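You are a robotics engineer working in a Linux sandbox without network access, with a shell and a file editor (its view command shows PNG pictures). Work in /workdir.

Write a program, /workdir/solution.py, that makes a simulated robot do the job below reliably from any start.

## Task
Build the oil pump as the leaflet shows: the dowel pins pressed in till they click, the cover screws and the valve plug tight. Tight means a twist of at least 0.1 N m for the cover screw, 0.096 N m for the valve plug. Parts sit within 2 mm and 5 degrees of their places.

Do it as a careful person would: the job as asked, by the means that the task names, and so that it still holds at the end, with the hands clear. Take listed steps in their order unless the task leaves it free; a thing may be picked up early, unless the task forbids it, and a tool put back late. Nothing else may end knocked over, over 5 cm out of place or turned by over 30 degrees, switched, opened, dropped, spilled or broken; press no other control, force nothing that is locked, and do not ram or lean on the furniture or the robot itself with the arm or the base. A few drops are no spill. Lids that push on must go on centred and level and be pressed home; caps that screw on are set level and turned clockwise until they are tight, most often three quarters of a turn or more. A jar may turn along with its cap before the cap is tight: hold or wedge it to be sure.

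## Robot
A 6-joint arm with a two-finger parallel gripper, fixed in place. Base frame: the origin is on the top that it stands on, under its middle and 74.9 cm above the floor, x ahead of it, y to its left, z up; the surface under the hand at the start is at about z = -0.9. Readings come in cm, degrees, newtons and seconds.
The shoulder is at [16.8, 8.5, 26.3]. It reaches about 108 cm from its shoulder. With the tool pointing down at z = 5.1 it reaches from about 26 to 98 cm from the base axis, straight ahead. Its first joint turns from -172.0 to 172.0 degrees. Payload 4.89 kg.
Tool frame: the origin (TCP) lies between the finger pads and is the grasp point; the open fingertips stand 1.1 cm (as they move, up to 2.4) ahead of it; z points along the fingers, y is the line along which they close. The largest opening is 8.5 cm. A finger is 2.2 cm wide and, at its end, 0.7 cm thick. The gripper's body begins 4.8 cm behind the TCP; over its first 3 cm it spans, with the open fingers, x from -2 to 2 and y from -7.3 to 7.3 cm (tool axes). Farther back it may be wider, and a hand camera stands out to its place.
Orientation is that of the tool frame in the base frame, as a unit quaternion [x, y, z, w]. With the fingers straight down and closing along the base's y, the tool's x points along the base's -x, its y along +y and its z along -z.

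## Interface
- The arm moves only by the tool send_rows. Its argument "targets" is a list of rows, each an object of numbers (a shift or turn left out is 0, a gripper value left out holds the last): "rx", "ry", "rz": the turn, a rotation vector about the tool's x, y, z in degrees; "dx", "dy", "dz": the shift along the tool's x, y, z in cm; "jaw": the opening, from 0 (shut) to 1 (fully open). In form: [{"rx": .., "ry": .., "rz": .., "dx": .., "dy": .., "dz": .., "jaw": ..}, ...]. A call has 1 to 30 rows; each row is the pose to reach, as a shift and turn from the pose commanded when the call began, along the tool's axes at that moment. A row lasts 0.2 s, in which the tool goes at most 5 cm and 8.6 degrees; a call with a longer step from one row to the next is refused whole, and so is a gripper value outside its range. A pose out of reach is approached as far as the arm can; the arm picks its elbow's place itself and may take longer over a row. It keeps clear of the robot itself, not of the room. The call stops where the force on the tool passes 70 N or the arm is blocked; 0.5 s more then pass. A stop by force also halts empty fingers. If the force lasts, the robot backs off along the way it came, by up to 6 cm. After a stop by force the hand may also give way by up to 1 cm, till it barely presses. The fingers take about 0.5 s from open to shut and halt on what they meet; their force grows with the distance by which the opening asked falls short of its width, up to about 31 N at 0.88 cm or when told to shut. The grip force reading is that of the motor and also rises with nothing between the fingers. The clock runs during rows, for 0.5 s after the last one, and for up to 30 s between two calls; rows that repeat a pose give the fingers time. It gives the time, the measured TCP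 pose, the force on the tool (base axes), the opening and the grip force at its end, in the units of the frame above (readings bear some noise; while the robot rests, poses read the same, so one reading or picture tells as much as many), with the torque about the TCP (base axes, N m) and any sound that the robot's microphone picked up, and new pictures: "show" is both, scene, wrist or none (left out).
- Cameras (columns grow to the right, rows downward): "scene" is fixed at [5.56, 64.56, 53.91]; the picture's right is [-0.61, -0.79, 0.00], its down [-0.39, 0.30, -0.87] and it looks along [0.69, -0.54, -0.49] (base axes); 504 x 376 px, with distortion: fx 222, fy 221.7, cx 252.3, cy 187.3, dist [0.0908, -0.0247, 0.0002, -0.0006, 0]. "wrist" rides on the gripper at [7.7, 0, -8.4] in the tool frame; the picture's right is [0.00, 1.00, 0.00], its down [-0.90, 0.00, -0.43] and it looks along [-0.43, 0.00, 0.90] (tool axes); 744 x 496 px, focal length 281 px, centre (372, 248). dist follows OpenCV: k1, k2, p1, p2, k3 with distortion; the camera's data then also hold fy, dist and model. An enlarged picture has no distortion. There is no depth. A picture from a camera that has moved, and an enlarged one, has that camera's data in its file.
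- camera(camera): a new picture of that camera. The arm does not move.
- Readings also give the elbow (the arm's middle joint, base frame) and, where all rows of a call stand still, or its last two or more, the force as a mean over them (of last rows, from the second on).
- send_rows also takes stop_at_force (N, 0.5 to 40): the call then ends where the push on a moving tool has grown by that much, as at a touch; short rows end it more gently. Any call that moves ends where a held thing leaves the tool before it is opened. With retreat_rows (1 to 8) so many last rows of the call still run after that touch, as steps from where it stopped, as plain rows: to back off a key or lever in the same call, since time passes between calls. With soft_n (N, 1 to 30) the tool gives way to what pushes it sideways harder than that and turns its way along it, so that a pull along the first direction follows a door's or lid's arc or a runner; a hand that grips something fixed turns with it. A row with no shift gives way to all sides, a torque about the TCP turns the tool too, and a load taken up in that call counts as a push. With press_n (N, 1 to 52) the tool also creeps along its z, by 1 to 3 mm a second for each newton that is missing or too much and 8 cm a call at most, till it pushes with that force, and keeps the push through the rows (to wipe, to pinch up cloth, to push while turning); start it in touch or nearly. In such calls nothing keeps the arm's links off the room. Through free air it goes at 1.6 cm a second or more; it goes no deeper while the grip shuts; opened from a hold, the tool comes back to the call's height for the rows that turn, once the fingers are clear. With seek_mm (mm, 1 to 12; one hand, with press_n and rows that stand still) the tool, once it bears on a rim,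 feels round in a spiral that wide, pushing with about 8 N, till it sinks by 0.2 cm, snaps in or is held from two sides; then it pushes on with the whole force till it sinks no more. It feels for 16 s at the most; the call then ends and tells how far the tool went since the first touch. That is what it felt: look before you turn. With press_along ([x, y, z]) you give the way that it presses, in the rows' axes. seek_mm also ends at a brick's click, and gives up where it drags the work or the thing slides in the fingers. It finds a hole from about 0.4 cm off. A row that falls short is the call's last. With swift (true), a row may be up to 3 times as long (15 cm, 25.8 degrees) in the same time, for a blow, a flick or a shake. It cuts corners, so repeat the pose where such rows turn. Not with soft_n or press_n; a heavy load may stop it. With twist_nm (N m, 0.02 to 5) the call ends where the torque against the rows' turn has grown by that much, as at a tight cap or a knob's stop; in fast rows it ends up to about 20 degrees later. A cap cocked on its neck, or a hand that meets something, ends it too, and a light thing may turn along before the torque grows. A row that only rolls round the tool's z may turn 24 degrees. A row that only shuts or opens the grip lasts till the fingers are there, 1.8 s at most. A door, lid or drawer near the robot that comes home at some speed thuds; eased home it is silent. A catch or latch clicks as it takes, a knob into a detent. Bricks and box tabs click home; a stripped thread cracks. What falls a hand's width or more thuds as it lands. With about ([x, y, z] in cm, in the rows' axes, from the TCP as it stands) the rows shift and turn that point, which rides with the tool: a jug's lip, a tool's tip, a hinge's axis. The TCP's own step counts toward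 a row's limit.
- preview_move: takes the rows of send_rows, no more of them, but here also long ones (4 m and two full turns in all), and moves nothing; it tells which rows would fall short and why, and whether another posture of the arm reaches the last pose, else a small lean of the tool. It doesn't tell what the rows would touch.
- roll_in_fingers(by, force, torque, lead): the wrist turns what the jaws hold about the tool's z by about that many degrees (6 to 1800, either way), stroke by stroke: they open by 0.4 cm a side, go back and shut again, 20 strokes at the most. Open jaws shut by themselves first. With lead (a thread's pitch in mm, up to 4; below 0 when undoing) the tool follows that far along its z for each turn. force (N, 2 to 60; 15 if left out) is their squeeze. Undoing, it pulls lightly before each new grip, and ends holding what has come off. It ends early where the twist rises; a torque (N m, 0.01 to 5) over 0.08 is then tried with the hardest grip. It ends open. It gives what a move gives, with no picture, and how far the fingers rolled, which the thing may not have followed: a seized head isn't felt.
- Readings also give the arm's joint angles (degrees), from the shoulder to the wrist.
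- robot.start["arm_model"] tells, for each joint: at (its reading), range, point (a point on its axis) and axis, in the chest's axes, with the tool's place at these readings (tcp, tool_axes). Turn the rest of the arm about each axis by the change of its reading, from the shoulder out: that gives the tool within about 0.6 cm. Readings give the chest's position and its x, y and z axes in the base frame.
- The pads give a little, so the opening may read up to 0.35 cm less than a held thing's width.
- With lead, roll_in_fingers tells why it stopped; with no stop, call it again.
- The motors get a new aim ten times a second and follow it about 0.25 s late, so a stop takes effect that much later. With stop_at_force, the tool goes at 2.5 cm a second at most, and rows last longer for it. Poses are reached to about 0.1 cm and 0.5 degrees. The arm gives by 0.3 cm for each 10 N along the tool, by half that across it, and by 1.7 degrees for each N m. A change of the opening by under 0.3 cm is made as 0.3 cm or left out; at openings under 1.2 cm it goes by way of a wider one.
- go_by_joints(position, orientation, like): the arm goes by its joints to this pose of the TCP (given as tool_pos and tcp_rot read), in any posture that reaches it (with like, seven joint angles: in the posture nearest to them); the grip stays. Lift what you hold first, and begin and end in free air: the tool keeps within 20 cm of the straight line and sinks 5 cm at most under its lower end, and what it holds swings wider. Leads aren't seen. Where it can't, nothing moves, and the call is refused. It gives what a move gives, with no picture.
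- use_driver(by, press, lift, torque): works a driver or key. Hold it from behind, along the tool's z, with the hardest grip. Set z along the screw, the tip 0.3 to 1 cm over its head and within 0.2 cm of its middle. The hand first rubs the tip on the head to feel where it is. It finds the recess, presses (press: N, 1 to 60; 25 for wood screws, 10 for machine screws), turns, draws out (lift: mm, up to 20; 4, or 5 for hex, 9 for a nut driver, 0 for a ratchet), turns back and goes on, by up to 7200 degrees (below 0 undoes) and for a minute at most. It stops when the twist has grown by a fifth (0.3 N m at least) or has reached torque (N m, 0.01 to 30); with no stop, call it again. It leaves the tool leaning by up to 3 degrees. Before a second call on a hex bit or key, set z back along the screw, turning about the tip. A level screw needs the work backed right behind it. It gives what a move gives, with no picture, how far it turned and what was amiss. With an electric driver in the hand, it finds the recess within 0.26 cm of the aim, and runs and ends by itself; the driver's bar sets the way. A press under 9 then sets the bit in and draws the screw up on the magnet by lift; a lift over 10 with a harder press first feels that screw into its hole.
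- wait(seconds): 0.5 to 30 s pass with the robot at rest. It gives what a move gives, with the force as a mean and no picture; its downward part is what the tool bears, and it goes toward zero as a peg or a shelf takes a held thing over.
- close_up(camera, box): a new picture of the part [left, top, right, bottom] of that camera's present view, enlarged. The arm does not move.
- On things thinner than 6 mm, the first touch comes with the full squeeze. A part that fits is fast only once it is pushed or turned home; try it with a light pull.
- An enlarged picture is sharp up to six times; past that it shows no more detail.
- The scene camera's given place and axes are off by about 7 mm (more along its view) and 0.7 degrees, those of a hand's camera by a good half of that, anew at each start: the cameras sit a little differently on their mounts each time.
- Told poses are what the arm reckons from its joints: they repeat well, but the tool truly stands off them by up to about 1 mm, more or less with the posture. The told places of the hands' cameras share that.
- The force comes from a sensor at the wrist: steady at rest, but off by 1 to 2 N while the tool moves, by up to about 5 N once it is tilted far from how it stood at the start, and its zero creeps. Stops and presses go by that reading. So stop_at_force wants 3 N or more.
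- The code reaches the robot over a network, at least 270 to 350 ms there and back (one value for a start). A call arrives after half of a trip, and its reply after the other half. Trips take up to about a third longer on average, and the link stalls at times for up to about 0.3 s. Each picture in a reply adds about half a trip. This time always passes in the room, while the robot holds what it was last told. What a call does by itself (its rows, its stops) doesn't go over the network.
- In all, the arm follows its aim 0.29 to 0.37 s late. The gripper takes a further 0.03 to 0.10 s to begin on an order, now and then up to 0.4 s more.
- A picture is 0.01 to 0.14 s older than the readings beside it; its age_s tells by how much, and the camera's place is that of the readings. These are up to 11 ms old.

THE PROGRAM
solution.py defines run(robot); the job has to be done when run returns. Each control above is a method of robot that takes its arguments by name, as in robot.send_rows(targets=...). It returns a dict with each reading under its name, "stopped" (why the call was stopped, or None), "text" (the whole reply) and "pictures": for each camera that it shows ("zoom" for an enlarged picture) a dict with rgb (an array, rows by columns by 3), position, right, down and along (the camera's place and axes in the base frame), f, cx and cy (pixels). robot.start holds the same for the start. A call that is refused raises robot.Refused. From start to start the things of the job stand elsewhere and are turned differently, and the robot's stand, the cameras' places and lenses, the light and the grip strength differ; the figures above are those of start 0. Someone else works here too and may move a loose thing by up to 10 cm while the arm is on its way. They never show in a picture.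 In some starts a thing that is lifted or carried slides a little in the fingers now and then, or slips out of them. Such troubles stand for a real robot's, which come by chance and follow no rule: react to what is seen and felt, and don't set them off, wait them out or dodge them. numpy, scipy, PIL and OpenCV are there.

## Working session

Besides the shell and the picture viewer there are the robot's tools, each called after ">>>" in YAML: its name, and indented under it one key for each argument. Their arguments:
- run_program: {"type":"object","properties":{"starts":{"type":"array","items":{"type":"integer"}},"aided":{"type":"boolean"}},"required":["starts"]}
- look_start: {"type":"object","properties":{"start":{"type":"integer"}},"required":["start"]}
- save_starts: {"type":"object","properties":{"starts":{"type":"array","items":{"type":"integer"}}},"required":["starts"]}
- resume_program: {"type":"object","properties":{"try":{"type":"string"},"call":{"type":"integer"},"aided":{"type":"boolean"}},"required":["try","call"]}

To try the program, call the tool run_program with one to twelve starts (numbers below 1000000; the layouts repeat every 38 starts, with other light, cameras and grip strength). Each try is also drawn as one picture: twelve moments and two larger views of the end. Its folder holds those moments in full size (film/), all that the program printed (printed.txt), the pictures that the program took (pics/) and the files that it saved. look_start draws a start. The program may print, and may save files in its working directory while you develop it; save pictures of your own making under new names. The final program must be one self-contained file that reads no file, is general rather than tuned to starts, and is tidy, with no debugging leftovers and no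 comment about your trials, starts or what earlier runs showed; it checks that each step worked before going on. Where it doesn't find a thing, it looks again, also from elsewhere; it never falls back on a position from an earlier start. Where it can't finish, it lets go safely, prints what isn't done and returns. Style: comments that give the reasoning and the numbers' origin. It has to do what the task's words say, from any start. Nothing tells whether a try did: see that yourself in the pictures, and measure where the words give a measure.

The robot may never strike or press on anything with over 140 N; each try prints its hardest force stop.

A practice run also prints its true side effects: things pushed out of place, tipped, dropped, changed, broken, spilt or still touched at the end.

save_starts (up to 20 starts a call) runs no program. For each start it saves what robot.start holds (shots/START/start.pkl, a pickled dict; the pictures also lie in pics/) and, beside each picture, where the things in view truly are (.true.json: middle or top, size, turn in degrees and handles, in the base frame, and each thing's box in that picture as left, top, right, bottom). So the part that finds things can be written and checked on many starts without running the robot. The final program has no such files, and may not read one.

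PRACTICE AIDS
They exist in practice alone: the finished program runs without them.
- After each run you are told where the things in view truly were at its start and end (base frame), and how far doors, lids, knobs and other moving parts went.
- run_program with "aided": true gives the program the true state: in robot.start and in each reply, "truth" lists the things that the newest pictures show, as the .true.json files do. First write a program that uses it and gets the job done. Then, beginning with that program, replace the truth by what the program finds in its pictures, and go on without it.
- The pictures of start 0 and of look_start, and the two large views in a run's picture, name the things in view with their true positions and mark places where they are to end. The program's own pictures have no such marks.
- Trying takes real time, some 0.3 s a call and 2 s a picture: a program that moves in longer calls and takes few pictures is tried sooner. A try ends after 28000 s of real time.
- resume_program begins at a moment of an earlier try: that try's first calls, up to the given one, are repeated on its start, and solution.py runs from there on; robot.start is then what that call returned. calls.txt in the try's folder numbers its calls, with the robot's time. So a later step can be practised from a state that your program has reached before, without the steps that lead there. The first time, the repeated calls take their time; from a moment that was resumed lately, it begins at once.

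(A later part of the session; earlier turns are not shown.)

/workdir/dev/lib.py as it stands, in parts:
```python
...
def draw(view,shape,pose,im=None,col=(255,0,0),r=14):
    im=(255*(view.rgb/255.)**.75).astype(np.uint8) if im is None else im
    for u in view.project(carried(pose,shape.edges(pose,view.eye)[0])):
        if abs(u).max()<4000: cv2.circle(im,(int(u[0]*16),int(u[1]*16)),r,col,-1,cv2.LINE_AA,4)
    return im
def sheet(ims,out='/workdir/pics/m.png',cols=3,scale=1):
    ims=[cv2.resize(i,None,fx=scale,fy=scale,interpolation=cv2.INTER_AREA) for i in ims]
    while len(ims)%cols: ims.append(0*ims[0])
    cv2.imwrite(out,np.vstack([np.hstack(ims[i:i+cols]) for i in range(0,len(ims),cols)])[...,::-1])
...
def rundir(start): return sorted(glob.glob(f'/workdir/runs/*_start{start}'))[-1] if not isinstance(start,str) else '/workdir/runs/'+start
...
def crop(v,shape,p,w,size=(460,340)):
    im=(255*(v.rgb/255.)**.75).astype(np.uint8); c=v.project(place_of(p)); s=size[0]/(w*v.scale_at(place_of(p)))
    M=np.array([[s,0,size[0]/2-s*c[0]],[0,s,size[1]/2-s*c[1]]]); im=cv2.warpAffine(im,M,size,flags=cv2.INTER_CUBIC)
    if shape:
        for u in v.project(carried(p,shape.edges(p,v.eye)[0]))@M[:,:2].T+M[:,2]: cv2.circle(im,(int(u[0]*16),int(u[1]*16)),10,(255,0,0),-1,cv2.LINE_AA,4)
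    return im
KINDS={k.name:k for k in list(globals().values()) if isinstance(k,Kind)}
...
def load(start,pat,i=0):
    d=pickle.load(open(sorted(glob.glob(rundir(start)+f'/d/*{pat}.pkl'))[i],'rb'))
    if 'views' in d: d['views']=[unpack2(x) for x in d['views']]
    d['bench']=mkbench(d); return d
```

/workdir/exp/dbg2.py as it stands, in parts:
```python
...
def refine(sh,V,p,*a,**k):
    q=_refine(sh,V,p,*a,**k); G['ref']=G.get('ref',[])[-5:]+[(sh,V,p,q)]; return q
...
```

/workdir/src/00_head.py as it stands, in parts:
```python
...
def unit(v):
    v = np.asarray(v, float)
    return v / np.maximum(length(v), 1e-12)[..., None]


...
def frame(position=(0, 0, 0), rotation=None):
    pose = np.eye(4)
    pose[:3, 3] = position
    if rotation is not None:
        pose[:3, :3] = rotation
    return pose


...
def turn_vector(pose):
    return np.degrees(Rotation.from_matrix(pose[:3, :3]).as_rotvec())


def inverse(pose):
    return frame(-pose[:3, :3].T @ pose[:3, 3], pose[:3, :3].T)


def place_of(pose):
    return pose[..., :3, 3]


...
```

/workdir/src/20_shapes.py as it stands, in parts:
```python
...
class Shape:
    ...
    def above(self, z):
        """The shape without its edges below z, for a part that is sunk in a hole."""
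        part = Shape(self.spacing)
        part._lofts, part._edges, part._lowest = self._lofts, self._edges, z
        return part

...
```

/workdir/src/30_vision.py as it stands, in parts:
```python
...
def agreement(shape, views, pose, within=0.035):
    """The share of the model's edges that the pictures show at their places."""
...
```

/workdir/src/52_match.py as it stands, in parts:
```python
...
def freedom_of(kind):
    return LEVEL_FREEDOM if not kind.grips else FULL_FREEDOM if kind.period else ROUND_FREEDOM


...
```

```bash
cd /workdir && cat runs/034_start1/log.txt | cut -c1-190
```

```text
[0 0] STEP finding the things
[44 66] calibrated [ 60.97 -11.66   5.23] first [ 0.45 -0.04  0.29] t0.0 h0 y0.5 [ 0.09 -0.24  0.92] [-0.08 -0.02  0.19] [0.68 0.79 0.79 0.69 0.87 0.82 0.74]
[96 102] sort_out (55, 36) ['outer rotor', 'inner rotor', 'dowel pin', 'cover', 'cover screw', 'relief plunger', 'relief spring', 'valve plug']
[105 135]  examine [ 6.1 17.  -5. ] [(0.89, 'relief spring')] [ 6.1  17.01 -4.97] t0.3 h4 y-131.5
[114 148]  examine [27.8 12.3 -5.6] [(0.89, 'dowel pin')] [27.83 12.3  -5.61] t90.4 h-91 y88.7
[123 161]  examine [-23.9  13.7  -5.9] [(0.74, 'cover')] [-23.95  13.68  -5.96] t0.1 h80 y85.5
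[132 172]  examine [-25.4  -4.5  -1.9] [(0.83, 'outer rotor')] [-25.44  -4.47  -1.92] t0.0 h5 y-114.2
[141 185]  examine [ 21.9 -21.6  -4.9] [(0.78, 'valve plug')] [ 21.89 -21.63  -4.95] t0.1 h-27 y-129.8
[150 198]  examine [24.5 16.1 -5. ] [(0.85, 'relief plunger')] [24.47 16.15 -5.03] t0.5 h83 y-131.5
[159 208]  examine [42.1  9.8 -5.6] [(0.74, 'cover screw')] [42.09  9.82 -5.63] t80.1 h16 y18.5
[168 219]  examine [-1.  14.2 -3.1] [(0.75, 'inner rotor')] [-1.03 14.21 -3.06] t0.2 h-150 y-134.3
[177 230]  examine [13.  -8.5 -5.6] [(0.69, 'cover screw')] [12.97 -8.54 -5.65] t80.4 h-116 y-111.2
[186 241]  examine [ 7.6 -3.6 -4.9] [(0.0, 'dowel pin'), (0.0, 'dowel pin')] NOTHING
[195 253]  examine [ -4.5 -23.6  -5.6] [(0.67, 'cover screw')] [ -4.45 -23.59  -5.62] t79.0 h127 y128.5
[204 266]  examine [ 36.  -14.2  -5.6] [(0.9, 'dowel pin')] [ 36.14 -14.36  -5.64] t90.0 h-126 y-3.9
[204 266]   still missing []
[204 266] STEP the outer rotor
[213 278]  locate outer rotor True 0.73 [-25.42  -4.45  -1.96] t0.1 h-97 y29.8 moved 0.04
[215 278]  grasp w5.0 open6.5 lean0 tilt0 cam0.0 tipmid [0.   0.   0.21]
[222 296]    hover [0.01 0.01 0.  ] 0.86 inner [-0.    0.    0.03] F[0.8, 0.0, -2.1] T[0.01, 0.1, 0.0] o4.92 
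[226 302]    in hand [0.03 0.02 0.02] [-0.9  0.2 -0.1] 0.27
[226 302]    mark [ 0.01  0.03 -0.01] 0.30
[228 305]    feel True [0.   0.02 1.6 ] F[0.4, -0.2, -1.5] T[0.03, 0.06, 0.02] o4.92 
[231 308]    in hand [ 0.03 -0.   -0.01] [-0.3 -0.8 -1.1] 0.27
[231 308]    mark [ 0.01  0.02 -0.01] 0.32
[233 312]    feel True [ 0.07 -0.07  1.72] F[0.7, 0.2, -1.7] T[-0.02, 0.1, -0.01] o4.92 
[236 315]    in hand [ 0.04  0.   -0.03] [ 0.   0.6 -0.6] 0.26
[236 315]    mark [-0.01 -0.   -0.03] 0.32
[238 318]    feel True [-0.06  0.12  1.57] F[0.6, -0.4, -1.4] T[0.07, 0.08, 0.01] o4.92 
[241 321]    in hand [ 0.04 -0.01 -0.06] [-0.2 -0.2  0.7] 0.26
[241 321]    mark [ 0.01  0.01 -0.02] 0.31
[243 325]    feel True [0.05 0.06 1.73] F[-1.0, 0.0, 0.4] T[0.0, -0.01, 0.02] o4.92 
[246 328]    in hand [ 0.05 -0.   -0.04] [ 0.7 -0.3 -0.9] 0.25
[246 328]    mark [-0.01  0.02 -0.01] 0.31
[248 331]    feel True [-0.07 -0.03  1.77] F[1.1, 0.1, -1.5] T[0.08, 0.13, 0.0] o4.92 
[251 334]    in hand [-0.07 -0.04  0.15] [ 2.3 -3.   0.6] 0.33
[251 334]    mark [-0.01  0.    0.01] 0.33
[253 338]    feel True [ 0.09 -0.12  1.71] F[0.5, 0.0, -2.0] T[0.02, 0.07, -0.01] o4.92 
[256 341]    in hand [-0.07 -0.01  0.24] [ 1.1  0.8 -1. ] 0.43
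[256 341]    mark [ 0.01  0.   -0.02] 0.31
[258 344]    feel True [-0.09  0.16  1.39] F[0.6, 0.3, -2.0] T[-0.03, 0.08, 0.01] o4.92 
[259 346] SETBACK the outer rotor does not go in
[261 348]    in hand [-0.12  0.04  0.21] [-1.8 -0.9  0.5] 0.57
[265 359]    feel True [ 0.03 -0.02  0.33] F[0.4, -0.3, -1.5] T[0.05, 0.06, 0.0] o4.92 
[267 362]  laid [  9.03 -21.01  -4.76] t1.1 h-64 y5.7
[267 362] STEP the outer rotor
[276 372]  locate outer rotor True 0.75 [  9.13 -21.04  -4.84] t0.0 h98 y147.5 moved 0.14
[281 372]  grasp w5.0 open6.5 lean0 tilt0 cam0.0 tipmid [0.   0.   0.21]
[288 389]    hover [-0.02 -0.04 -0.01] 0.84 inner [0.   0.   0.06] F[0.4, 0.2, -2.0] T[-0.02, 0.05, 0.0] o4.97 
[292 395]    in hand [ 0.01 -0.03 -0.03] [ 0.2 -0.   0.2] 0.89
[292 395]    mark [ 0.01  0.01 -0.  ] 0.37
[294 400]    feel False [ 0.01 -0.02 -0.08] F[0.6, 0.0, -2.0] T[0.01, 0.08, 0.01] o4.97 
[305 415]  seated outer rotor 0.86 [ 0.01 -0.06 -1.25] t0.1 h-25 y0.1
[305 415] STEP the inner rotor
[314 425]  locate inner rotor True 0.71 [-1.04 14.2  -3.05] t0.2 h168 y-134.0 moved 0.02
[316 425]  grasp w1.2 open2.7 lean0 tilt0 cam-0.0 tipmid [0.   0.   1.62]
[323 440]    hover [-0.03  0.02 -0.04] 0.74 inner [-0.02  0.    0.04] F[0.0, -0.1, -1.4] T[0.06, 0.0, -0.01] o1.2 
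[327 448]    in hand [-0.06 -0.04  0.02] [0.5 0.4 0.1] 0.72
[327 448]    mark [ 0.02 -0.   -0.02] 0.54
[329 456]    feel False [-0.01 -0.   -0.07] F[0.5, 0.0, 1.6] T[-0.01, 0.06, 0.01] o1.2 
[340 469]  seated inner rotor 0.73 [ 0.34 -0.06 -1.27] t0.6 h76 y0.0
[340 469] STEP dowel pin 1
[349 480]  locate dowel pin True 0.86 [27.81 12.28 -5.61] t90.1 h89 y-34.9 moved 0.03
[351 480]  grasp w0.77 open2.3 lean38 tilt52 cam0.8 tipmid [-0.58  0.   -0.11]
[358 496]    hover [-0.02  0.01 -0.05] 0.92 inner [ 0.01  0.   -0.01] F[-1.9, -0.7, -1.1] T[0.01, -0.11, 0.12] o0.81 
[362 504]    in hand [-0.    0.07  0.02] [-0.  -0.5  0. ] 0.85
[362 504]    mark [0.   0.03 0.  ] 0.69
[364 508]    feel True [ 0.03 -0.01  0.11] F[1.1, -1.7, -0.1] T[0.13, 0.01, 0.07] o0.81 
[375 522]  seated dowel pin 0.81 [3.3  1.54 0.66] t1.9 h120 y0.0
[385 539]    ! None None [3.28 1.48 2.8 ] t179.8 h64 y-11.5 F[-1.6, 1.0, 8.8] T[0.07, 0.16, 0.01] o0.81 snap []
[397 553]  seated dowel pin 0.83 [3.24 1.48 0.17] t0.5 h-64 y0.0
[397 553] STEP dowel pin 2
[406 565]  locate dowel pin True 0.85 [ 36.13 -14.37  -5.6 ] t90.3 h-126 y53.8 moved 0.04
[408 565]  grasp w0.77 open2.3 lean30 tilt60 cam0.9 tipmid [-0.66  0.   -0.11]
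[415 581]    hover [ 0.   -0.02 -0.01] 0.88 inner [-0.03  0.    0.05] F[-1.2, -0.5, -2.2] T[0.06, 0.14, -0.03] o0.81 
[419 589]    in hand [-0.    0.06  0.03] [ 1.1 -1.2 -0.6] 0.81
[419 589]    mark [-0.01  0.03 -0.01] 0.49
[421 594]    feel True [-0.05 -0.01  0.04] F[1.7, 0.5, -1.7] T[-0.02, 0.18, 0.12] o0.81 
[432 606]  seated dowel pin 0.83 [-3.25  1.49  0.59] t2.6 h-125 y-0.0
[441 620]    ! None None [-3.32  1.53  2.93] t179.7 h30 y138.6 F[-2.3, 1.4, 9.4] T[0.0, 0.13, 0.02] o0.76 snap []
[453 634]  seated dowel pin 0.79 [-3.27  1.49  0.18] t2.3 h41 y-0.0
[453 634] STEP the cover
[462 647]  locate cover True 0.76 [-23.93  13.67  -5.95] t0.1 h46 y85.5 moved 0.02
[464 647]  grasp w2.8 open4.3 lean0 tilt0 cam-0.0 tipmid [0.   0.   0.86]
[471 668]    hover [-0.01 -0.    0.  ] 0.87 inner [0.06 0.   0.07] F[0.6, 0.3, -1.4] T[-0.05, 0.08, 0.01] o2.81 
[473 670] SETBACK a move ended early: stopped in row 4: the held thing left the tool; the commanded pose is now the measured one
[474 671] STEP the cover
[489 690] sort_out (16, 16) ['cover']
[498 701]  examine [-23.9  13.3  -6. ] [(0.73, 'cover')] [-23.94  13.34  -5.92] t0.1 h-79 y82.2
[498 701]   still missing []
[507 712]  locate cover True 0.78 [-23.93  13.32  -5.93] t0.0 h-31 y82.2 moved 0.02
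[509 712]  grasp w2.8 open4.3 lean0 tilt0 cam0.0 tipmid [0.   0.   0.86]
[516 730]    hover [-0.01  0.   -0.04] 0.84 inner [0.05 0.   0.01] F[0.2, 0.5, -1.7] T[-0.04, 0.02, -0.02] o2.81 
[520 736]    in hand [0.01 0.03 0.11] [-0.7  0.5 -3. ] 0.40
[520 736]    mark [ 0.02 -0.02 -0.01] 0.11
[522 741]    feel True [0.03 0.03 0.15] F[0.0, 0.7, 0.7] T[-0.07, -0.02, 0.0] o2.81 
[533 754]  seated cover 0.75 [ 0.28 -0.01  0.03] t0.1 h101 y1.1
[533 754] STEP setting cover screw 1
[542 766]  locate cover screw True 0.68 [42.09  9.8  -5.64] t79.6 h16 y18.4 moved 0.02
[544 766]  grasp w1.06 open2.6 lean115 tilt35 cam0.6 tipmid [-0.02  0.    1.49]
[551 784]    hover [-0.02 -0.01  0.01] 0.63 inner [0.01 0.   0.06] F[0.0, 0.4, -1.1] T[0.04, 0.05, 0.02] o1.03 
[552 784]    in hand [-0.01 -0.   -0.02] [ 0.2 -1.1 -0.4] 0.68
[556 796]    feel True [-0.01  0.04  0.23] F[1.2, -0.1, 0.7] T[0.06, 0.13, 0.1] o1.03 
[558 799]  laid [ 34.03 -21.01  -5.64] t80.3 h-11 y-11.2
[567 810]  locate cover screw True 0.73 [ 34.04 -21.02  -5.62] t80.7 h-11 y-11.2 moved 0.02
[570 810]  grasp w1.06 open2.6 lean75 tilt6 cam-0.1 tipmid [ 0.42 -0.    1.25]
[577 825]    hover [0.01 0.03 0.04] 0.77 inner [-0.03  0.   -0.02] F[0.7, 0.7, -0.2] T[-0.08, 0.06, 0.0] o1.03 
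[581 833]    in hand [ 0.02 -0.02 -0.01] [-0.1  0.2 -0.3] 0.80
[581 833]    mark [-0.04 -0.   -0.  ] 0.32
[583 838]    feel False [0.01 0.01 0.03] F[1.5, -2.5, -4.5] T[0.28, 0.25, -0.12] o1.03 
[594 851]  seated cover screw 0.82 [0.   3.82 0.59] t1.0 h-67 y0.0
[594 851] STEP setting cover screw 2
[603 862]  locate cover screw True 0.58 [12.97 -8.55 -5.57] t80.8 h-116 y-111.0 moved 0.08
[605 862]  grasp w1.06 open2.6 lean30 tilt51 cam0.8 tipmid [-0.51  0.    0.29]
[612 880]    hover [-0.01 -0.01  0.04] 0.75 inner [0.05 0.   0.03] F[-1.5, -0.6, -1.4] T[0.05, -0.01, -0.01] o1.03 
[617 889]    in hand [0.02 0.   0.01] [ 1.3  0.1 -0.7] 0.77
[617 889]    mark [-0.03  0.03  0.01] 0.78
[619 894]    feel True [ 0.08 -0.01 -0.  ] F[-1.1, -0.1, 0.3] T[0.05, -0.19, 0.09] o1.03 
[630 907]  seated cover screw 0.80 [-3.13 -2.15  0.59] t1.4 h-58 y0.0
[630 907] STEP setting cover screw 3
[639 918]  locate cover screw True 0.66 [ -4.45 -23.61  -5.64] t80.9 h127 y128.6 moved 0.03
[641 918]  grasp w1.06 open2.6 lean30 tilt51 cam0.8 tipmid [-0.51  0.    0.29]
[648 934]    hover [0.   0.01 0.05] 0.69 inner [ 0.06  0.   -0.02] F[2.7, -1.4, -1.5] T[0.32, 0.16, 0.29] o1.03 
[652 941]    in hand [-0.01 -0.01  0.02] [ 0.1 -4.  -0.1] 0.70
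[652 941]    mark [-0.05  0.    0.01] 0.72
[654 946]    feel True [ 0.04  0.02 -0.01] F[-1.0, 0.7, 0.9] T[0.02, -0.14, 0.07] o1.03 
[665 958]  seated cover screw 0.81 [ 3.1  -2.18  0.56] t0.6 h-18 y0.0
[665 958] STEP tightening the cover screws
[674 969]  locate screwdriver True 0.75 [16.13 13.86 -0.37] t0.3 h48 y19.5 moved 0.04
[676 969]  grasp w3.2 open4.7 lean0 tilt0 cam-0.0 tipmid [0.   0.   2.12]
[683 982]    hover [ 0.01  0.02 -0.05] 0.70 inner [-0.01  0.    0.02] F[0.7, 0.5, -1.0] T[-0.04, 0.07, 0.0] o3.2 
[687 987]    in hand [0.01 0.02 0.07] [0.  0.7 0.5] 0.76
[687 987]    mark [-0.04  0.03  0.03] 0.63
[689 1045]    ! 723.0 None [ 0.23  3.8  10.99] t179.3 h139 y-111.8 F[0.0, 0.1, -0.9] T[0.01, -0.03, -0.01] o3.2  []
[694 1053]    in hand [ 0.01 -0.01  0.01] [-0.   0.  -0.1] 0.78
[694 1053]    mark [-0.06  0.04  0.04] 0.63
[696 1105]    ! 701.0 None [ 0.19  3.76 10.8 ] t179.4 h133 y-120.3 F[0.0, 0.1, -1.4] T[0.03, -0.02, -0.02] o3.2  []
[701 1114]    in hand [-0.01 -0.03 -0.04] [0.1 0.3 0.2] 0.76
[701 1114]    mark [-0.04  0.02  0.03] 0.62
[703 1168]    ! 701.0 None [ 0.12  3.85 10.58] t179.7 h101 y-117.5 F[-0.3, 0.5, -1.2] T[-0.04, -0.05, 0.02] o3.2  []
[708 1176]    in hand [0.02 0.01 0.02] [-0.2 -0.  -5.5] 0.76
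[708 1176]    mark [-0.04  0.03  0.02] 0.63
[710 1197]    ! 79.0 the twist has grown [ 0.11  3.81 10.02] t178.8 h164 y-36.2 F[0.2, 0.4, 1.4] T[0.04, -0.04, 0.01] o3.15  []
[715 1203]    in hand [-0.02  0.04 -0.02] [-0.2 -0.  -1.4] 0.76
[715 1203]    mark [-0.04  0.05  0.07] 0.59
[717 1262]    ! 662.0 None [-2.92 -2.22 10.94] t179.0 h124 y-106.4 F[-0.1, 0.1, -1.1] T[-0.02, -0.04, -0.01] o3.15  []
[722 1270]    in hand [ 0.01 -0.02 -0.01] [ 0.1  0.  -0.3] 0.79
[722 1270]    mark [-0.05  0.06  0.09] 0.59
[724 1329]    ! 814.0 None [-2.86 -2.08  9.81] t178.3 h112 y-100.8 F[0.1, 0.2, -1.0] T[-0.02, 0.01, 0.0] o3.13  []
[729 1336]    in hand [-0.01 -0.01 -0.03] [-0.5  0.2 -0.4] 0.24
[729 1336]    mark [-0.03  0.08  0.12] 0.61
[731 1399]    ! 661.0 None [-3.   -2.21  9.73] t178.1 h94 y-115.5 F[0.1, 0.3, -1.0] T[-0.02, 0.0, 0.0] o3.13  []
[736 1407]    in hand [-0.02 -0.06 -0.01] [ 0.2 -0.7 -1.3] 0.24
[736 1407]    mark [-0.04  0.06  0.06] 0.62
[738 1469]    ! 92.0 the twist has grown [-2.93 -2.16  9.13] t177.0 h132 y-73.0 F[0.2, 0.9, 0.8] T[-0.07, 0.0, 0.01] o3.13  []
[743 1476]    in hand [ 0.    0.04 -0.04] [-0.5 -1.   0.2] 0.26
[743 1476]    mark [-0.03  0.02 -0.02] 0.57
[745 1540]    ! 581.0 None [ 3.03 -2.33 10.14] t176.7 h59 y-114.3 F[0.1, 0.1, -0.8] T[0.01, 0.02, 0.01] o3.13  []
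[750 1548]    in hand [-0.1   0.02  0.02] [ 0.8  0.2 -0.2] 0.30
[750 1548]    mark [-0.03  0.02  0.  ] 0.56
[752 1600]    ! 652.0 None [ 3.01 -2.3   9.48] t178.6 h52 y-105.6 F[-0.4, 0.3, -1.2] T[-0.02, -0.08, 0.0] o3.08  []
[757 1608]    in hand [-0.04  0.01  0.01] [-0.1 -0.4 -0.4] 0.29
[757 1608]    mark [-0.04  0.03  0.01] 0.54
[759 1650]    ! 140.0 the bit has found no recess [ 3.03 -2.22  9.  ] t179.2 h50 y-112.0 F[-0.2, 0.4, -1.0] T[-0.06, -0.04, -0.03] o3.08  []
[764 1659]    in hand [ 0.01 -0.03  0.01] [ 0.2  0.2 -0.5] 0.18
[764 1659]    mark [-0.03  0.02  0.01] 0.54
[766 1700]    ! 160.0 the bit has found no recess [ 3.07 -2.29  8.55] t178.5 h53 y-104.8 F[0.2, 0.1, -1.7] T[-0.01, 0.04, -0.01] o3.08  []
[771 1708]    in hand [-0.   -0.01  0.01] [0.3 0.6 0.7] 0.18
[771 1708]    mark [-0.01  0.02 -0.02] 0.51
[773 1743]    ! 291.0 the twist has grown [ 3.05 -2.2   7.9 ] t179.6 h20 y58.6 F[0.5, 0.0, 0.2] T[0.06, 0.0, -0.36] o3.08  []
[778 1754]    in hand [0.01 0.01 0.02] [0.2 0.3 0.2] 0.17
[778 1754]    mark [-0.04  0.03  0.01] 0.50
[780 1760]    feel True [-0.04 -0.02  0.91] F[0.0, 0.2, -1.0] T[0.0, 0.0, -0.02] o3.08 
[783 1764]    in hand [ 0.03  0.01 -0.01] [0.8 0.  0. ] 0.15
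[783 1764]    mark [0.03 0.03 0.03] 0.48
[785 1771]    feel False [-0.06 -0.07 -0.15] F[0.2, 0.6, -0.9] T[-0.07, 0.02, 0.02] o3.08 
[796 1784]  seated cover screw 0.85 [ 0.01  3.81 -0.02] t1.1 h-152 y-0.0
[805 1795]  seated cover screw 0.83 [-3.1  -2.2  -0.05] t0.9 h96 y-0.0
[814 1805]  seated cover screw 0.86 [ 3.11 -2.17 -0.  ] t0.3 h-132 y-0.0
[814 1805] STEP the relief plunger
[823 1817]  locate relief plunger True 0.85 [24.47 16.16 -5.04] t0.5 h29 y-131.5 moved 0.01
[825 1817]  grasp w1.4 open2.3 lean15 tilt15 cam0.3 tipmid [0.03 0.02 0.31]
[832 1833]    hover [-0.    0.02  0.02] 0.86 inner [ 0.    0.   -0.02] F[-0.4, -0.1, -1.4] T[0.05, -0.02, 0.0] o1.36 
[836 1838]    in hand [ 0.01 -0.   -0.  ] [-0.3  0.8 -0.1] 0.85
[836 1838]    mark [-0.01  0.   -0.  ] 0.60
[838 1843]    feel False [-0.01  0.    0.15] F[-0.2, 0.1, -1.1] T[0.02, 0.0, 0.0] o1.36 
[849 1857]  seated relief plunger 0.34 [ 8.53  0.12 -1.94] t7.9 h155 y0.2
[849 1857] STEP the relief spring
[858 1868]  locate relief spring True 0.84 [ 6.1  17.02 -4.96] t0.3 h-150 y-131.5 moved 0.01
[860 1868]  grasp w1.18 open2.7 lean15 tilt15 cam0.3 tipmid [-0.03 -0.03  0.16]
[867 1885]    hover [-0.01 -0.02  0.01] 0.91 inner [0.03 0.   0.03] F[-0.9, 0.3, -1.1] T[-0.04, -0.08, 0.04] o1.2 
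[871 1890]    in hand [ 0.01  0.01 -0.  ] [0.2 0.6 0.1] 0.90
[871 1890]    mark [-0.03  0.01  0.  ] 0.64
[873 1895]    feel False [0.05 0.01 0.28] F[-0.4, 0.3, -0.6] T[-0.04, -0.04, 0.03] o1.2 
[884 1909]  seated relief spring 0.72 [ 7.97  0.04 -1.17] t3.4 h-117 y0.0
[884 1909] STEP the valve plug
[893 1920]  locate valve plug True 0.83 [ 21.88 -21.62  -4.96] t0.2 h166 y-129.9 moved 0.01
[899 1920]  grasp w1.9 open3.4 lean0 tilt0 cam-0.0 tipmid [ 0.   -0.    0.25]
[906 1936]    hover [-0.02 -0.    0.02] 0.91 inner [-0.07  0.    0.02] F[0.3, 0.1, -1.2] T[0.0, 0.02, -0.02] o1.89 
[910 1942]    in hand [ 0.05 -0.02  0.03] [ 0.3  0.6 -0. ] 0.83
[910 1942]    mark [ 0.01 -0.01  0.  ] 0.76
[912 1946]    feel True [-0.04  0.01  0.  ] F[0.6, 0.0, -0.1] T[0.01, 0.07, -0.01] o1.89 
[913 1949]    roll 120  [8.09 0.05 4.22] t17 F[-2.6, 0.8, -2.4] T[0.02, 0.08, 0.03] o1.89 
[915 1956]    roll 120  [8.08 0.06 4.25] t17 F[-3.3, 1.5, 0.3] T[-0.03, -0.02, 0.01] o1.89 
[917 1962]    roll 120  [8.08 0.08 4.19] t17 F[-2.7, 1.0, -0.3] T[0.02, 0.1, 0.01] o1.89 
[919 1968]    roll 120  [8.08 0.06 4.27] t17 F[-3.2, 1.3, 0.0] T[-0.02, 0.08, 0.02] o1.89 
[921 1975]    roll 120  [8.08 0.05 4.2 ] t17 F[-3.2, 1.4, 0.0] T[0.0, 0.06, 0.03] o1.89 
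[923 1982]    roll 120  [8.11 0.05 4.26] t17 F[-2.9, 1.3, -0.2] T[-0.02, 0.04, 0.02] o1.89 
[925 1988]    roll 120  [8.08 0.05 4.22] t17 F[-1.6, 1.0, -2.3] T[-0.05, 0.07, 0.01] o1.89 
[927 1995]    roll 120  [8.09 0.04 4.23] t17 F[-3.5, 1.9, -0.1] T[-0.02, 0.06, -0.01] o1.89 
[929 2000]    roll 120 stopped in row 7: the held thi [7.97 0.04 4.51] t17 F[1.0, -0.1, 0.2] T[-0.04, 0.09, -0.01] o0.0 
[930 2002]    roll 2  [7.99 0.04 4.51] t17 F[0.7, 0.2, -0.7] T[0.01, 0.07, -0.01] o0.0 
[931 2004]    roll 2  [7.98 0.04 4.51] t17 F[0.7, -0.2, -0.6] T[0.04, 0.07, -0.02] o0.0 
[932 2005]    roll 2  [7.98 0.04 4.51] t17 F[1.0, 0.1, -0.6] T[0.02, 0.13, -0.01] o0.0 
[933 2007]    roll 2  [7.98 0.04 4.51] t17 F[0.4, 0.0, -0.2] T[0.03, 0.05, -0.01] o0.0 
[934 2009]    roll 2  [7.98 0.04 4.51] t17 F[0.6, 0.1, -0.1] T[-0.01, 0.06, 0.01] o0.0 
[935 2010]    roll 2  [7.98 0.04 4.51] t17 F[0.8, 0.1, -0.4] T[0.0, 0.1, 0.0] o0.0 
[936 2012]    roll 2  [7.98 0.04 4.51] t17 F[0.7, 0.0, -0.5] T[0.03, 0.07, 0.0] o0.0 
[937 2014]    roll 2  [7.98 0.04 4.51] t17 F[0.4, 0.4, -0.5] T[-0.03, 0.05, -0.02] o0.0 
[938 2015]    roll 2  [7.98 0.04 4.51] t17 F[0.8, -0.2, -0.5] T[0.08, 0.11, -0.02] o0.0 
[939 2017]    roll 2  [7.97 0.04 4.51] t17 F[0.3, -0.5, -0.4] T[0.08, 0.04, -0.01] o0.0 
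[940 2018]    roll 2  [7.97 0.04 4.51] t17 F[0.4, 0.1, -0.4] T[0.03, 0.05, -0.01] o0.0 
[941 2020]    roll 2  [7.97 0.04 4.51] t17 F[0.4, 0.0, -0.2] T[0.04, 0.05, 0.0] o0.0 
[942 2022]    roll 2  [7.97 0.04 4.51] t17 F[0.3, 0.0, -0.4] T[0.03, 0.02, 0.0] o0.0 
[943 2023]    roll 2  [7.97 0.04 4.51] t17 F[0.3, 0.1, -0.7] T[0.0, 0.02, 0.03] o0.0 
[944 2025]    roll 2  [7.97 0.04 4.51] t17 F[0.5, 0.1, -0.6] T[0.02, 0.03, 0.0] o0.0 
[955 2037]  seated valve plug 0.80 [8.08 0.01 1.1 ] t0.3 h-33 y24.8
[957 2042] END cpu 68 MB 456
```

View /workdir/runs/034_start1/film.png

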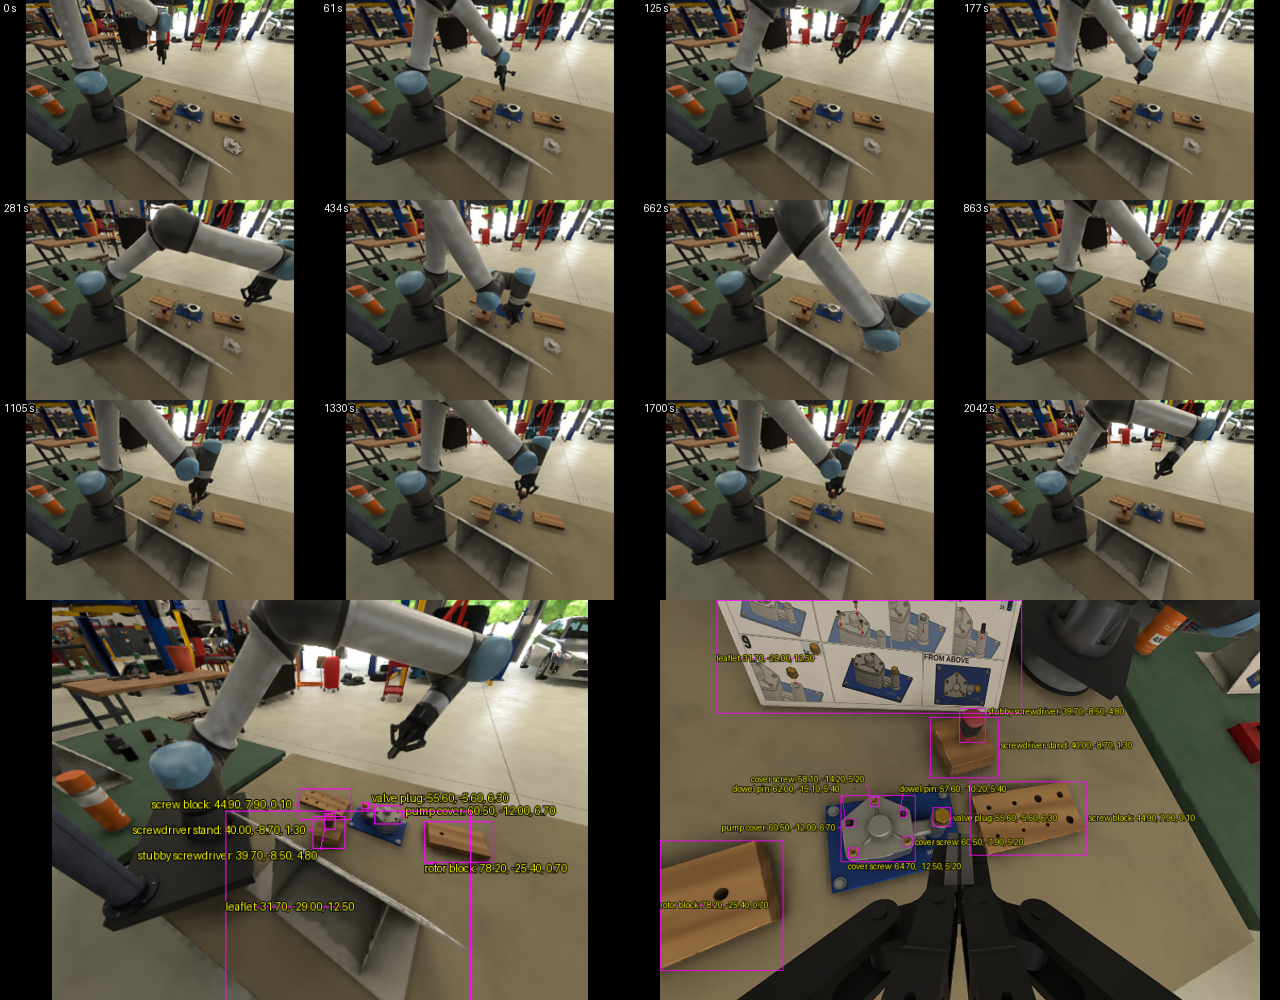

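```bash
cd /workdir && ls runs/034_start1/d | grep hand | tr '\n' ' '; cat > dev/h1.py <<'E'
exec(open('/workdir/dev/lib.py').read())
run=sys.argv[1]; ims=[]
for n in sys.argv[2:]:
    d=load(run,f'{int(n):04d}_hand'); k=KINDS[d['kind']]; v=d['views'][0]
    ims.append(draw(v,k.shape,d['tool']@d['inner'],r=20))
sheet([cv2.resize(i,(496,330),interpolation=cv2.INTER_AREA) for i in ims])
E
python3 dev/h1.py 034_start1 226 292 520 722 729 771; sed -n '926,931p' runs/034_start1/calls.txt | cut -c1-300
```

```text
0226_hand.pkl 0231_hand.pkl 0236_hand.pkl 0241_hand.pkl 0246_hand.pkl 0251_hand.pkl 0256_hand.pkl 0261_hand.pkl 0292_hand.pkl 0327_hand.pkl 0362_hand.pkl 0419_hand.pkl 0520_hand.pkl 0552_hand.pkl 0581_hand.pkl 0617_hand.pkl 0652_hand.pkl 0687_hand.pkl 0694_hand.pkl 0701_hand.pkl 0708_hand.pkl 0715_hand.pkl 0722_hand.pkl 0729_hand.pkl 0736_hand.pkl 0743_hand.pkl 0750_hand.pkl 0757_hand.pkl 0764_hand.pkl 0771_hand.pkl 0778_hand.pkl 0783_hand.pkl 0836_hand.pkl 0871_hand.pkl 0910_hand.pkl 926 1991.8 s send_rows
927 1994.6 s send_rows
928 1997.9 s send_rows
929 2000.5 s send_rows
930 2002.1 s send_rows
931 2003.7 s send_rows
```

View /workdir/pics/m.png

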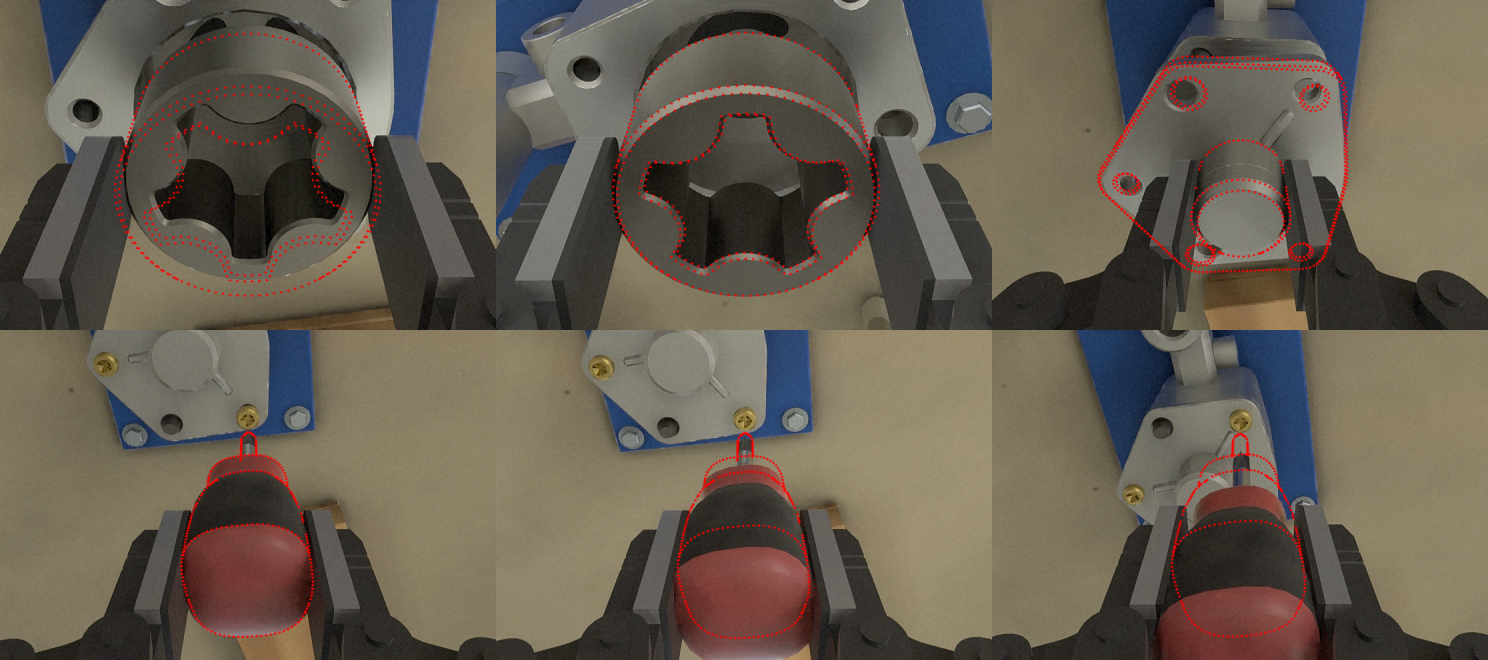

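```bash
cd /workdir && cat > dev/h2.py <<'E'
exec(open('/workdir/dev/lib.py').read())
run=sys.argv[1]
for i,f in enumerate(sorted(glob.glob(rundir(run)+'/d/*hand.pkl'))):
    d=load(run,'hand',i); k=KINDS[d['kind']]; v=d['views'][0]; P=d['tool']@d['inner']
    if agreement(k.shape,[v],refine(k.shape,[v],P,freedom_of(k),stiffness=40))<.5: continue
    out=[]
    for st in 40,5,1,.05:
        q=refine(k.shape,[v],P,freedom_of(k),stiffness=st); out.append(f"{(place_of(q)-place_of(P))@unit(place_of(P)-v.eye):5.2f} {turn_vector(inverse(d['tool'])@q@inverse(d['inner']))[1]:5.1f} {agreement(k.shape,[v],q):.2f}")
    print(f[-13:-9],k.name[:10].ljust(10),' | '.join(out))
E
python3 dev/h2.py 034_start1
```

```text
0261 outer roto  0.24  -0.8 0.57 |  0.25  -0.9 0.57 |  0.25  -0.9 0.57 |  0.25  -0.9 0.57
0292 outer roto -0.03  -0.0 0.89 | -0.03  -0.0 0.89 | -0.03  -0.0 0.89 | -0.03  -0.0 0.89
0327 inner roto  0.05   0.4 0.72 |  0.08   0.6 0.71 |  0.07   0.6 0.71 |  0.08   0.6 0.71
0362 dowel pin   0.02  -0.5 0.85 |  0.04  -0.6 0.82 |  0.04  -0.6 0.82 |  0.02  -0.3 0.84
0419 dowel pin   0.03  -1.2 0.81 |  0.06  -0.8 0.81 |  0.05  -0.8 0.81 |  0.05  -0.9 0.81
0552 cover scre -0.01  -1.1 0.68 | -0.10  -1.4 0.67 | -0.11  -1.4 0.68 | -0.11  -1.4 0.68
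0581 cover scre -0.02   0.2 0.80 | -0.07   0.3 0.80 | -0.08   0.3 0.80 | -0.08   0.3 0.80
0617 cover scre -0.00   0.1 0.77 | -0.00   0.1 0.77 |  0.01   0.1 0.79 |  0.01   0.2 0.79
0652 cover scre  0.02  -3.9 0.71 |  0.03  -4.0 0.71 |  0.04  -4.0 0.71 |  0.04  -4.0 0.71
0687 screwdrive  0.06   0.7 0.75 |  0.06   0.7 0.75 |  0.06   0.7 0.76 |  0.06   0.7 0.76
0694 screwdrive  0.01   0.0 0.78 |  0.01   0.0 0.77 |  0.01   0.0 0.77 |  0.01   0.0 0.78
0701 screwdrive -0.02   0.3 0.76 | -0.02   0.3 0.76 | -0.02   0.3 0.76 | -0.02   0.3 0.76
0708 screwdrive  0.00  -0.0 0.75 |  0.01   0.0 0.76 |  0.01   0.0 0.75 |  0.01   0.0 0.76
0715 screwdrive -0.01  -0.0 0.76 | -0.01  -0.0 0.75 | -0.01  -0.0 0.75 | -0.01  -0.0 0.75
0722 screwdrive -0.01   0.0 0.78 | -0.01   0.0 0.78 | -0.01   0.0 0.78 | -0.01   0.0 0.78
0836 relief plu -0.01   0.8 0.85 |  0.01   0.8 0.85 |  0.01   0.8 0.85 |  0.01   0.8 0.85
0871 relief spr -0.01   0.6 0.90 | -0.04   0.4 0.90 | -0.13  -0.2 0.90 | -0.42  -2.1 0.88
0910 valve plug -0.01   0.6 0.83 | -0.01   0.6 0.83 | -0.01   0.6 0.83 | -0.01   0.6 0.83
```

```bash
cd /workdir && cat > dev/h3.py <<'E'
exec(open('/workdir/dev/lib.py').read())
run=sys.argv[1]; ims=[]; w=float(sys.argv[2])
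for n in sys.argv[3:]:
    d=load(run,n); k=KINDS[d['kind']] if 'kind' in d else None
    for v in d['views'][:3]:
        if k is None: ims.append(crop(v,None,frame(d['spot']),w,(400,300))); continue
        sh=k.shape.above(d['lowest']) if 'lowest' in d else k.shape
        ims.append(crop(v,sh,d['pose'],w,(400,300)))
sheet(ims)
E
python3 dev/h3.py 034_start1 6 0849_seat 0884_seat
```

```text
(no output)
```

View /workdir/pics/m.png

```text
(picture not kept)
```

```bash
cd /workdir && ls runs | tail -3 && cat dev/layouts.py | head -30 && cat dev/p1.py dev/mock.py && ls shots | wc -l
```

```text
033_start1
033_start26
034_start1
import json,numpy as np
def things(k):
    out=[]
    for cam in('scene','wrist'):
        d=json.load(open(f'/workdir/shots/{k}/pics/000_{cam}.true.json'))
        for t in d['things']:
            if not any(o['name']==t['name'] and o['centre']==t['centre'] for o in out): out.append(t)
    return out
if __name__=='__main__':
    from collections import defaultdict
    T=defaultdict(list)
    for k in range(38):
        for t in things(k): T[t['name']].append((k,t['tilt'],t['centre'][2]))
    for n,v in T.items():
        from collections import Counter
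        c=Counter(x[1] for x in v); print(n,len(v),dict(c),[ (x[0],x[1]) for x in v if c[x[1]]<4])
__name__='x'
exec(open('/workdir/dev/mock.py').read())
def seats(P):
    m=None
    return {OUTER_ROTOR:[Seat(P@shift(z=-.2),1.4,.75,m)],INNER_ROTOR:[Seat(P@shift(.282,0,-1.25),4.05,1.0,m)],DOWEL:[Seat(P@frame(h+(0,0,.5)),.61,.2,m) for h in DOWEL_HOLES],
     COVER:[Seat(P,1.55,.05,m)],SCREW:[Seat(P@frame(h+(0,0,.62)),1.11,.45,m) for h in SCREW_HOLES],PLUNGER:[Seat(P@frame(VALVE_MOUTH-(0,0,.2)),1.2,.5,m)],SPRING:[Seat(P@frame(VALVE_MOUTH-(0,0,.15)),1.2,.5,m)],PLUG:[Seat(P@frame(VALVE_MOUTH+(0,0,.73)),.3,.15,m,True)]}
if 1:
  for k in map(int,sys.argv[1:]):
    d=load(k,'sorted'); b=d['bench']; arm=Arm(Mock(k%38)); r=Rover(arm,b); P=b.pump
    for kind,ss in seats(P).items():
        for s in ss:
            if not b.loose(kind): print('missing',kind.name); continue
            th=b.loose(kind)[0]; t=time.time(); pl=Planner(r,th); T,h=pl.for_seat(s); tag=''
            if T is None: T,h=pl.anyhow(); tag='RELAY'
            if T is None: print(k,kind.name,'NONE',round(time.time()-t,1))
            else:
                g=inverse(h.inner); O=s.pose@np.array([turn(UP,a) for a in np.arange(0,360,kind.period or 12)])@g; e=ease_of_seating(O,s,pl.bare,h.width)
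                print(k,kind.name,tag,f'w{h.width} open{h.opening:.1f} lean{angle_between(axis_of(g),-UP):.0f} tilt{angle_between(axis_of(T),-UP):.0f} cam{T[2,0]:.1f} tipmid',carried(g,(0,0,fingertip(h.width))),'gap',pl.bare.clearance(O[e.argmax()],h.width),round(time.time()-t,1))
            th.fitted=True; th.pose=s.pose@shift(z=-2 if kind in(PLUNGER,SPRING) else -1.05 if kind is OUTER_ROTOR else 0)
exec(open('/workdir/dev/lib.py').read())
class Mock:
    class Refused(Exception): pass
    def __init__(s,k=0):
        s.start=pickle.load(open(f'/workdir/shots/{k}/start.pkl','rb')); s.T=frame(s.start['tool_pos'],Rotation.from_quat(s.start['tcp_rot']).as_matrix()); s.o=8.5; s.n=0
    def rep(s): return dict(tool_pos=place_of(s.T),tcp_rot=Rotation.from_matrix(s.T[:3,:3]).as_quat(),ft_force=[0,0,0],opening=s.o,stopped=None,text='',wrist_torque=[0,0,0])
    def send_rows(s,targets,**kw):
        T0=s.T; assert len(targets)<=30
        for r in targets:
            T=T0@frame([r.get(k,0) for k in('dx','dy','dz')],turn([r.get(k,0) for k in('rx','ry','rz')])[:3,:3])
            assert apart(T,s.T)<=5 and turned_by(T,s.T)<=8.6,(apart(T,s.T),turned_by(T,s.T)); s.T=T; s.o=r.get('jaw',s.o/8.5)*8.5; s.n+=1
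        return s.rep()
    def preview_move(s,targets): return dict(text='')
if __name__=='__main__':
    arm=Arm(Mock(1)); b=Bench(); r=Rover(arm,b); arm.go(raised(arm.aim,max(1,38-arm.pose[2,3])))
    for rad,az in ((52,-35),(52,0),(52,35),(66,60),(45,110),(45,-110)):
        r.overlook(polar(rad,az,52),polar(rad+8,az),[az+180]); print(place_of(arm.pose@CAMERA),joints_for(arm.pose),arm.robot.n)
38
```

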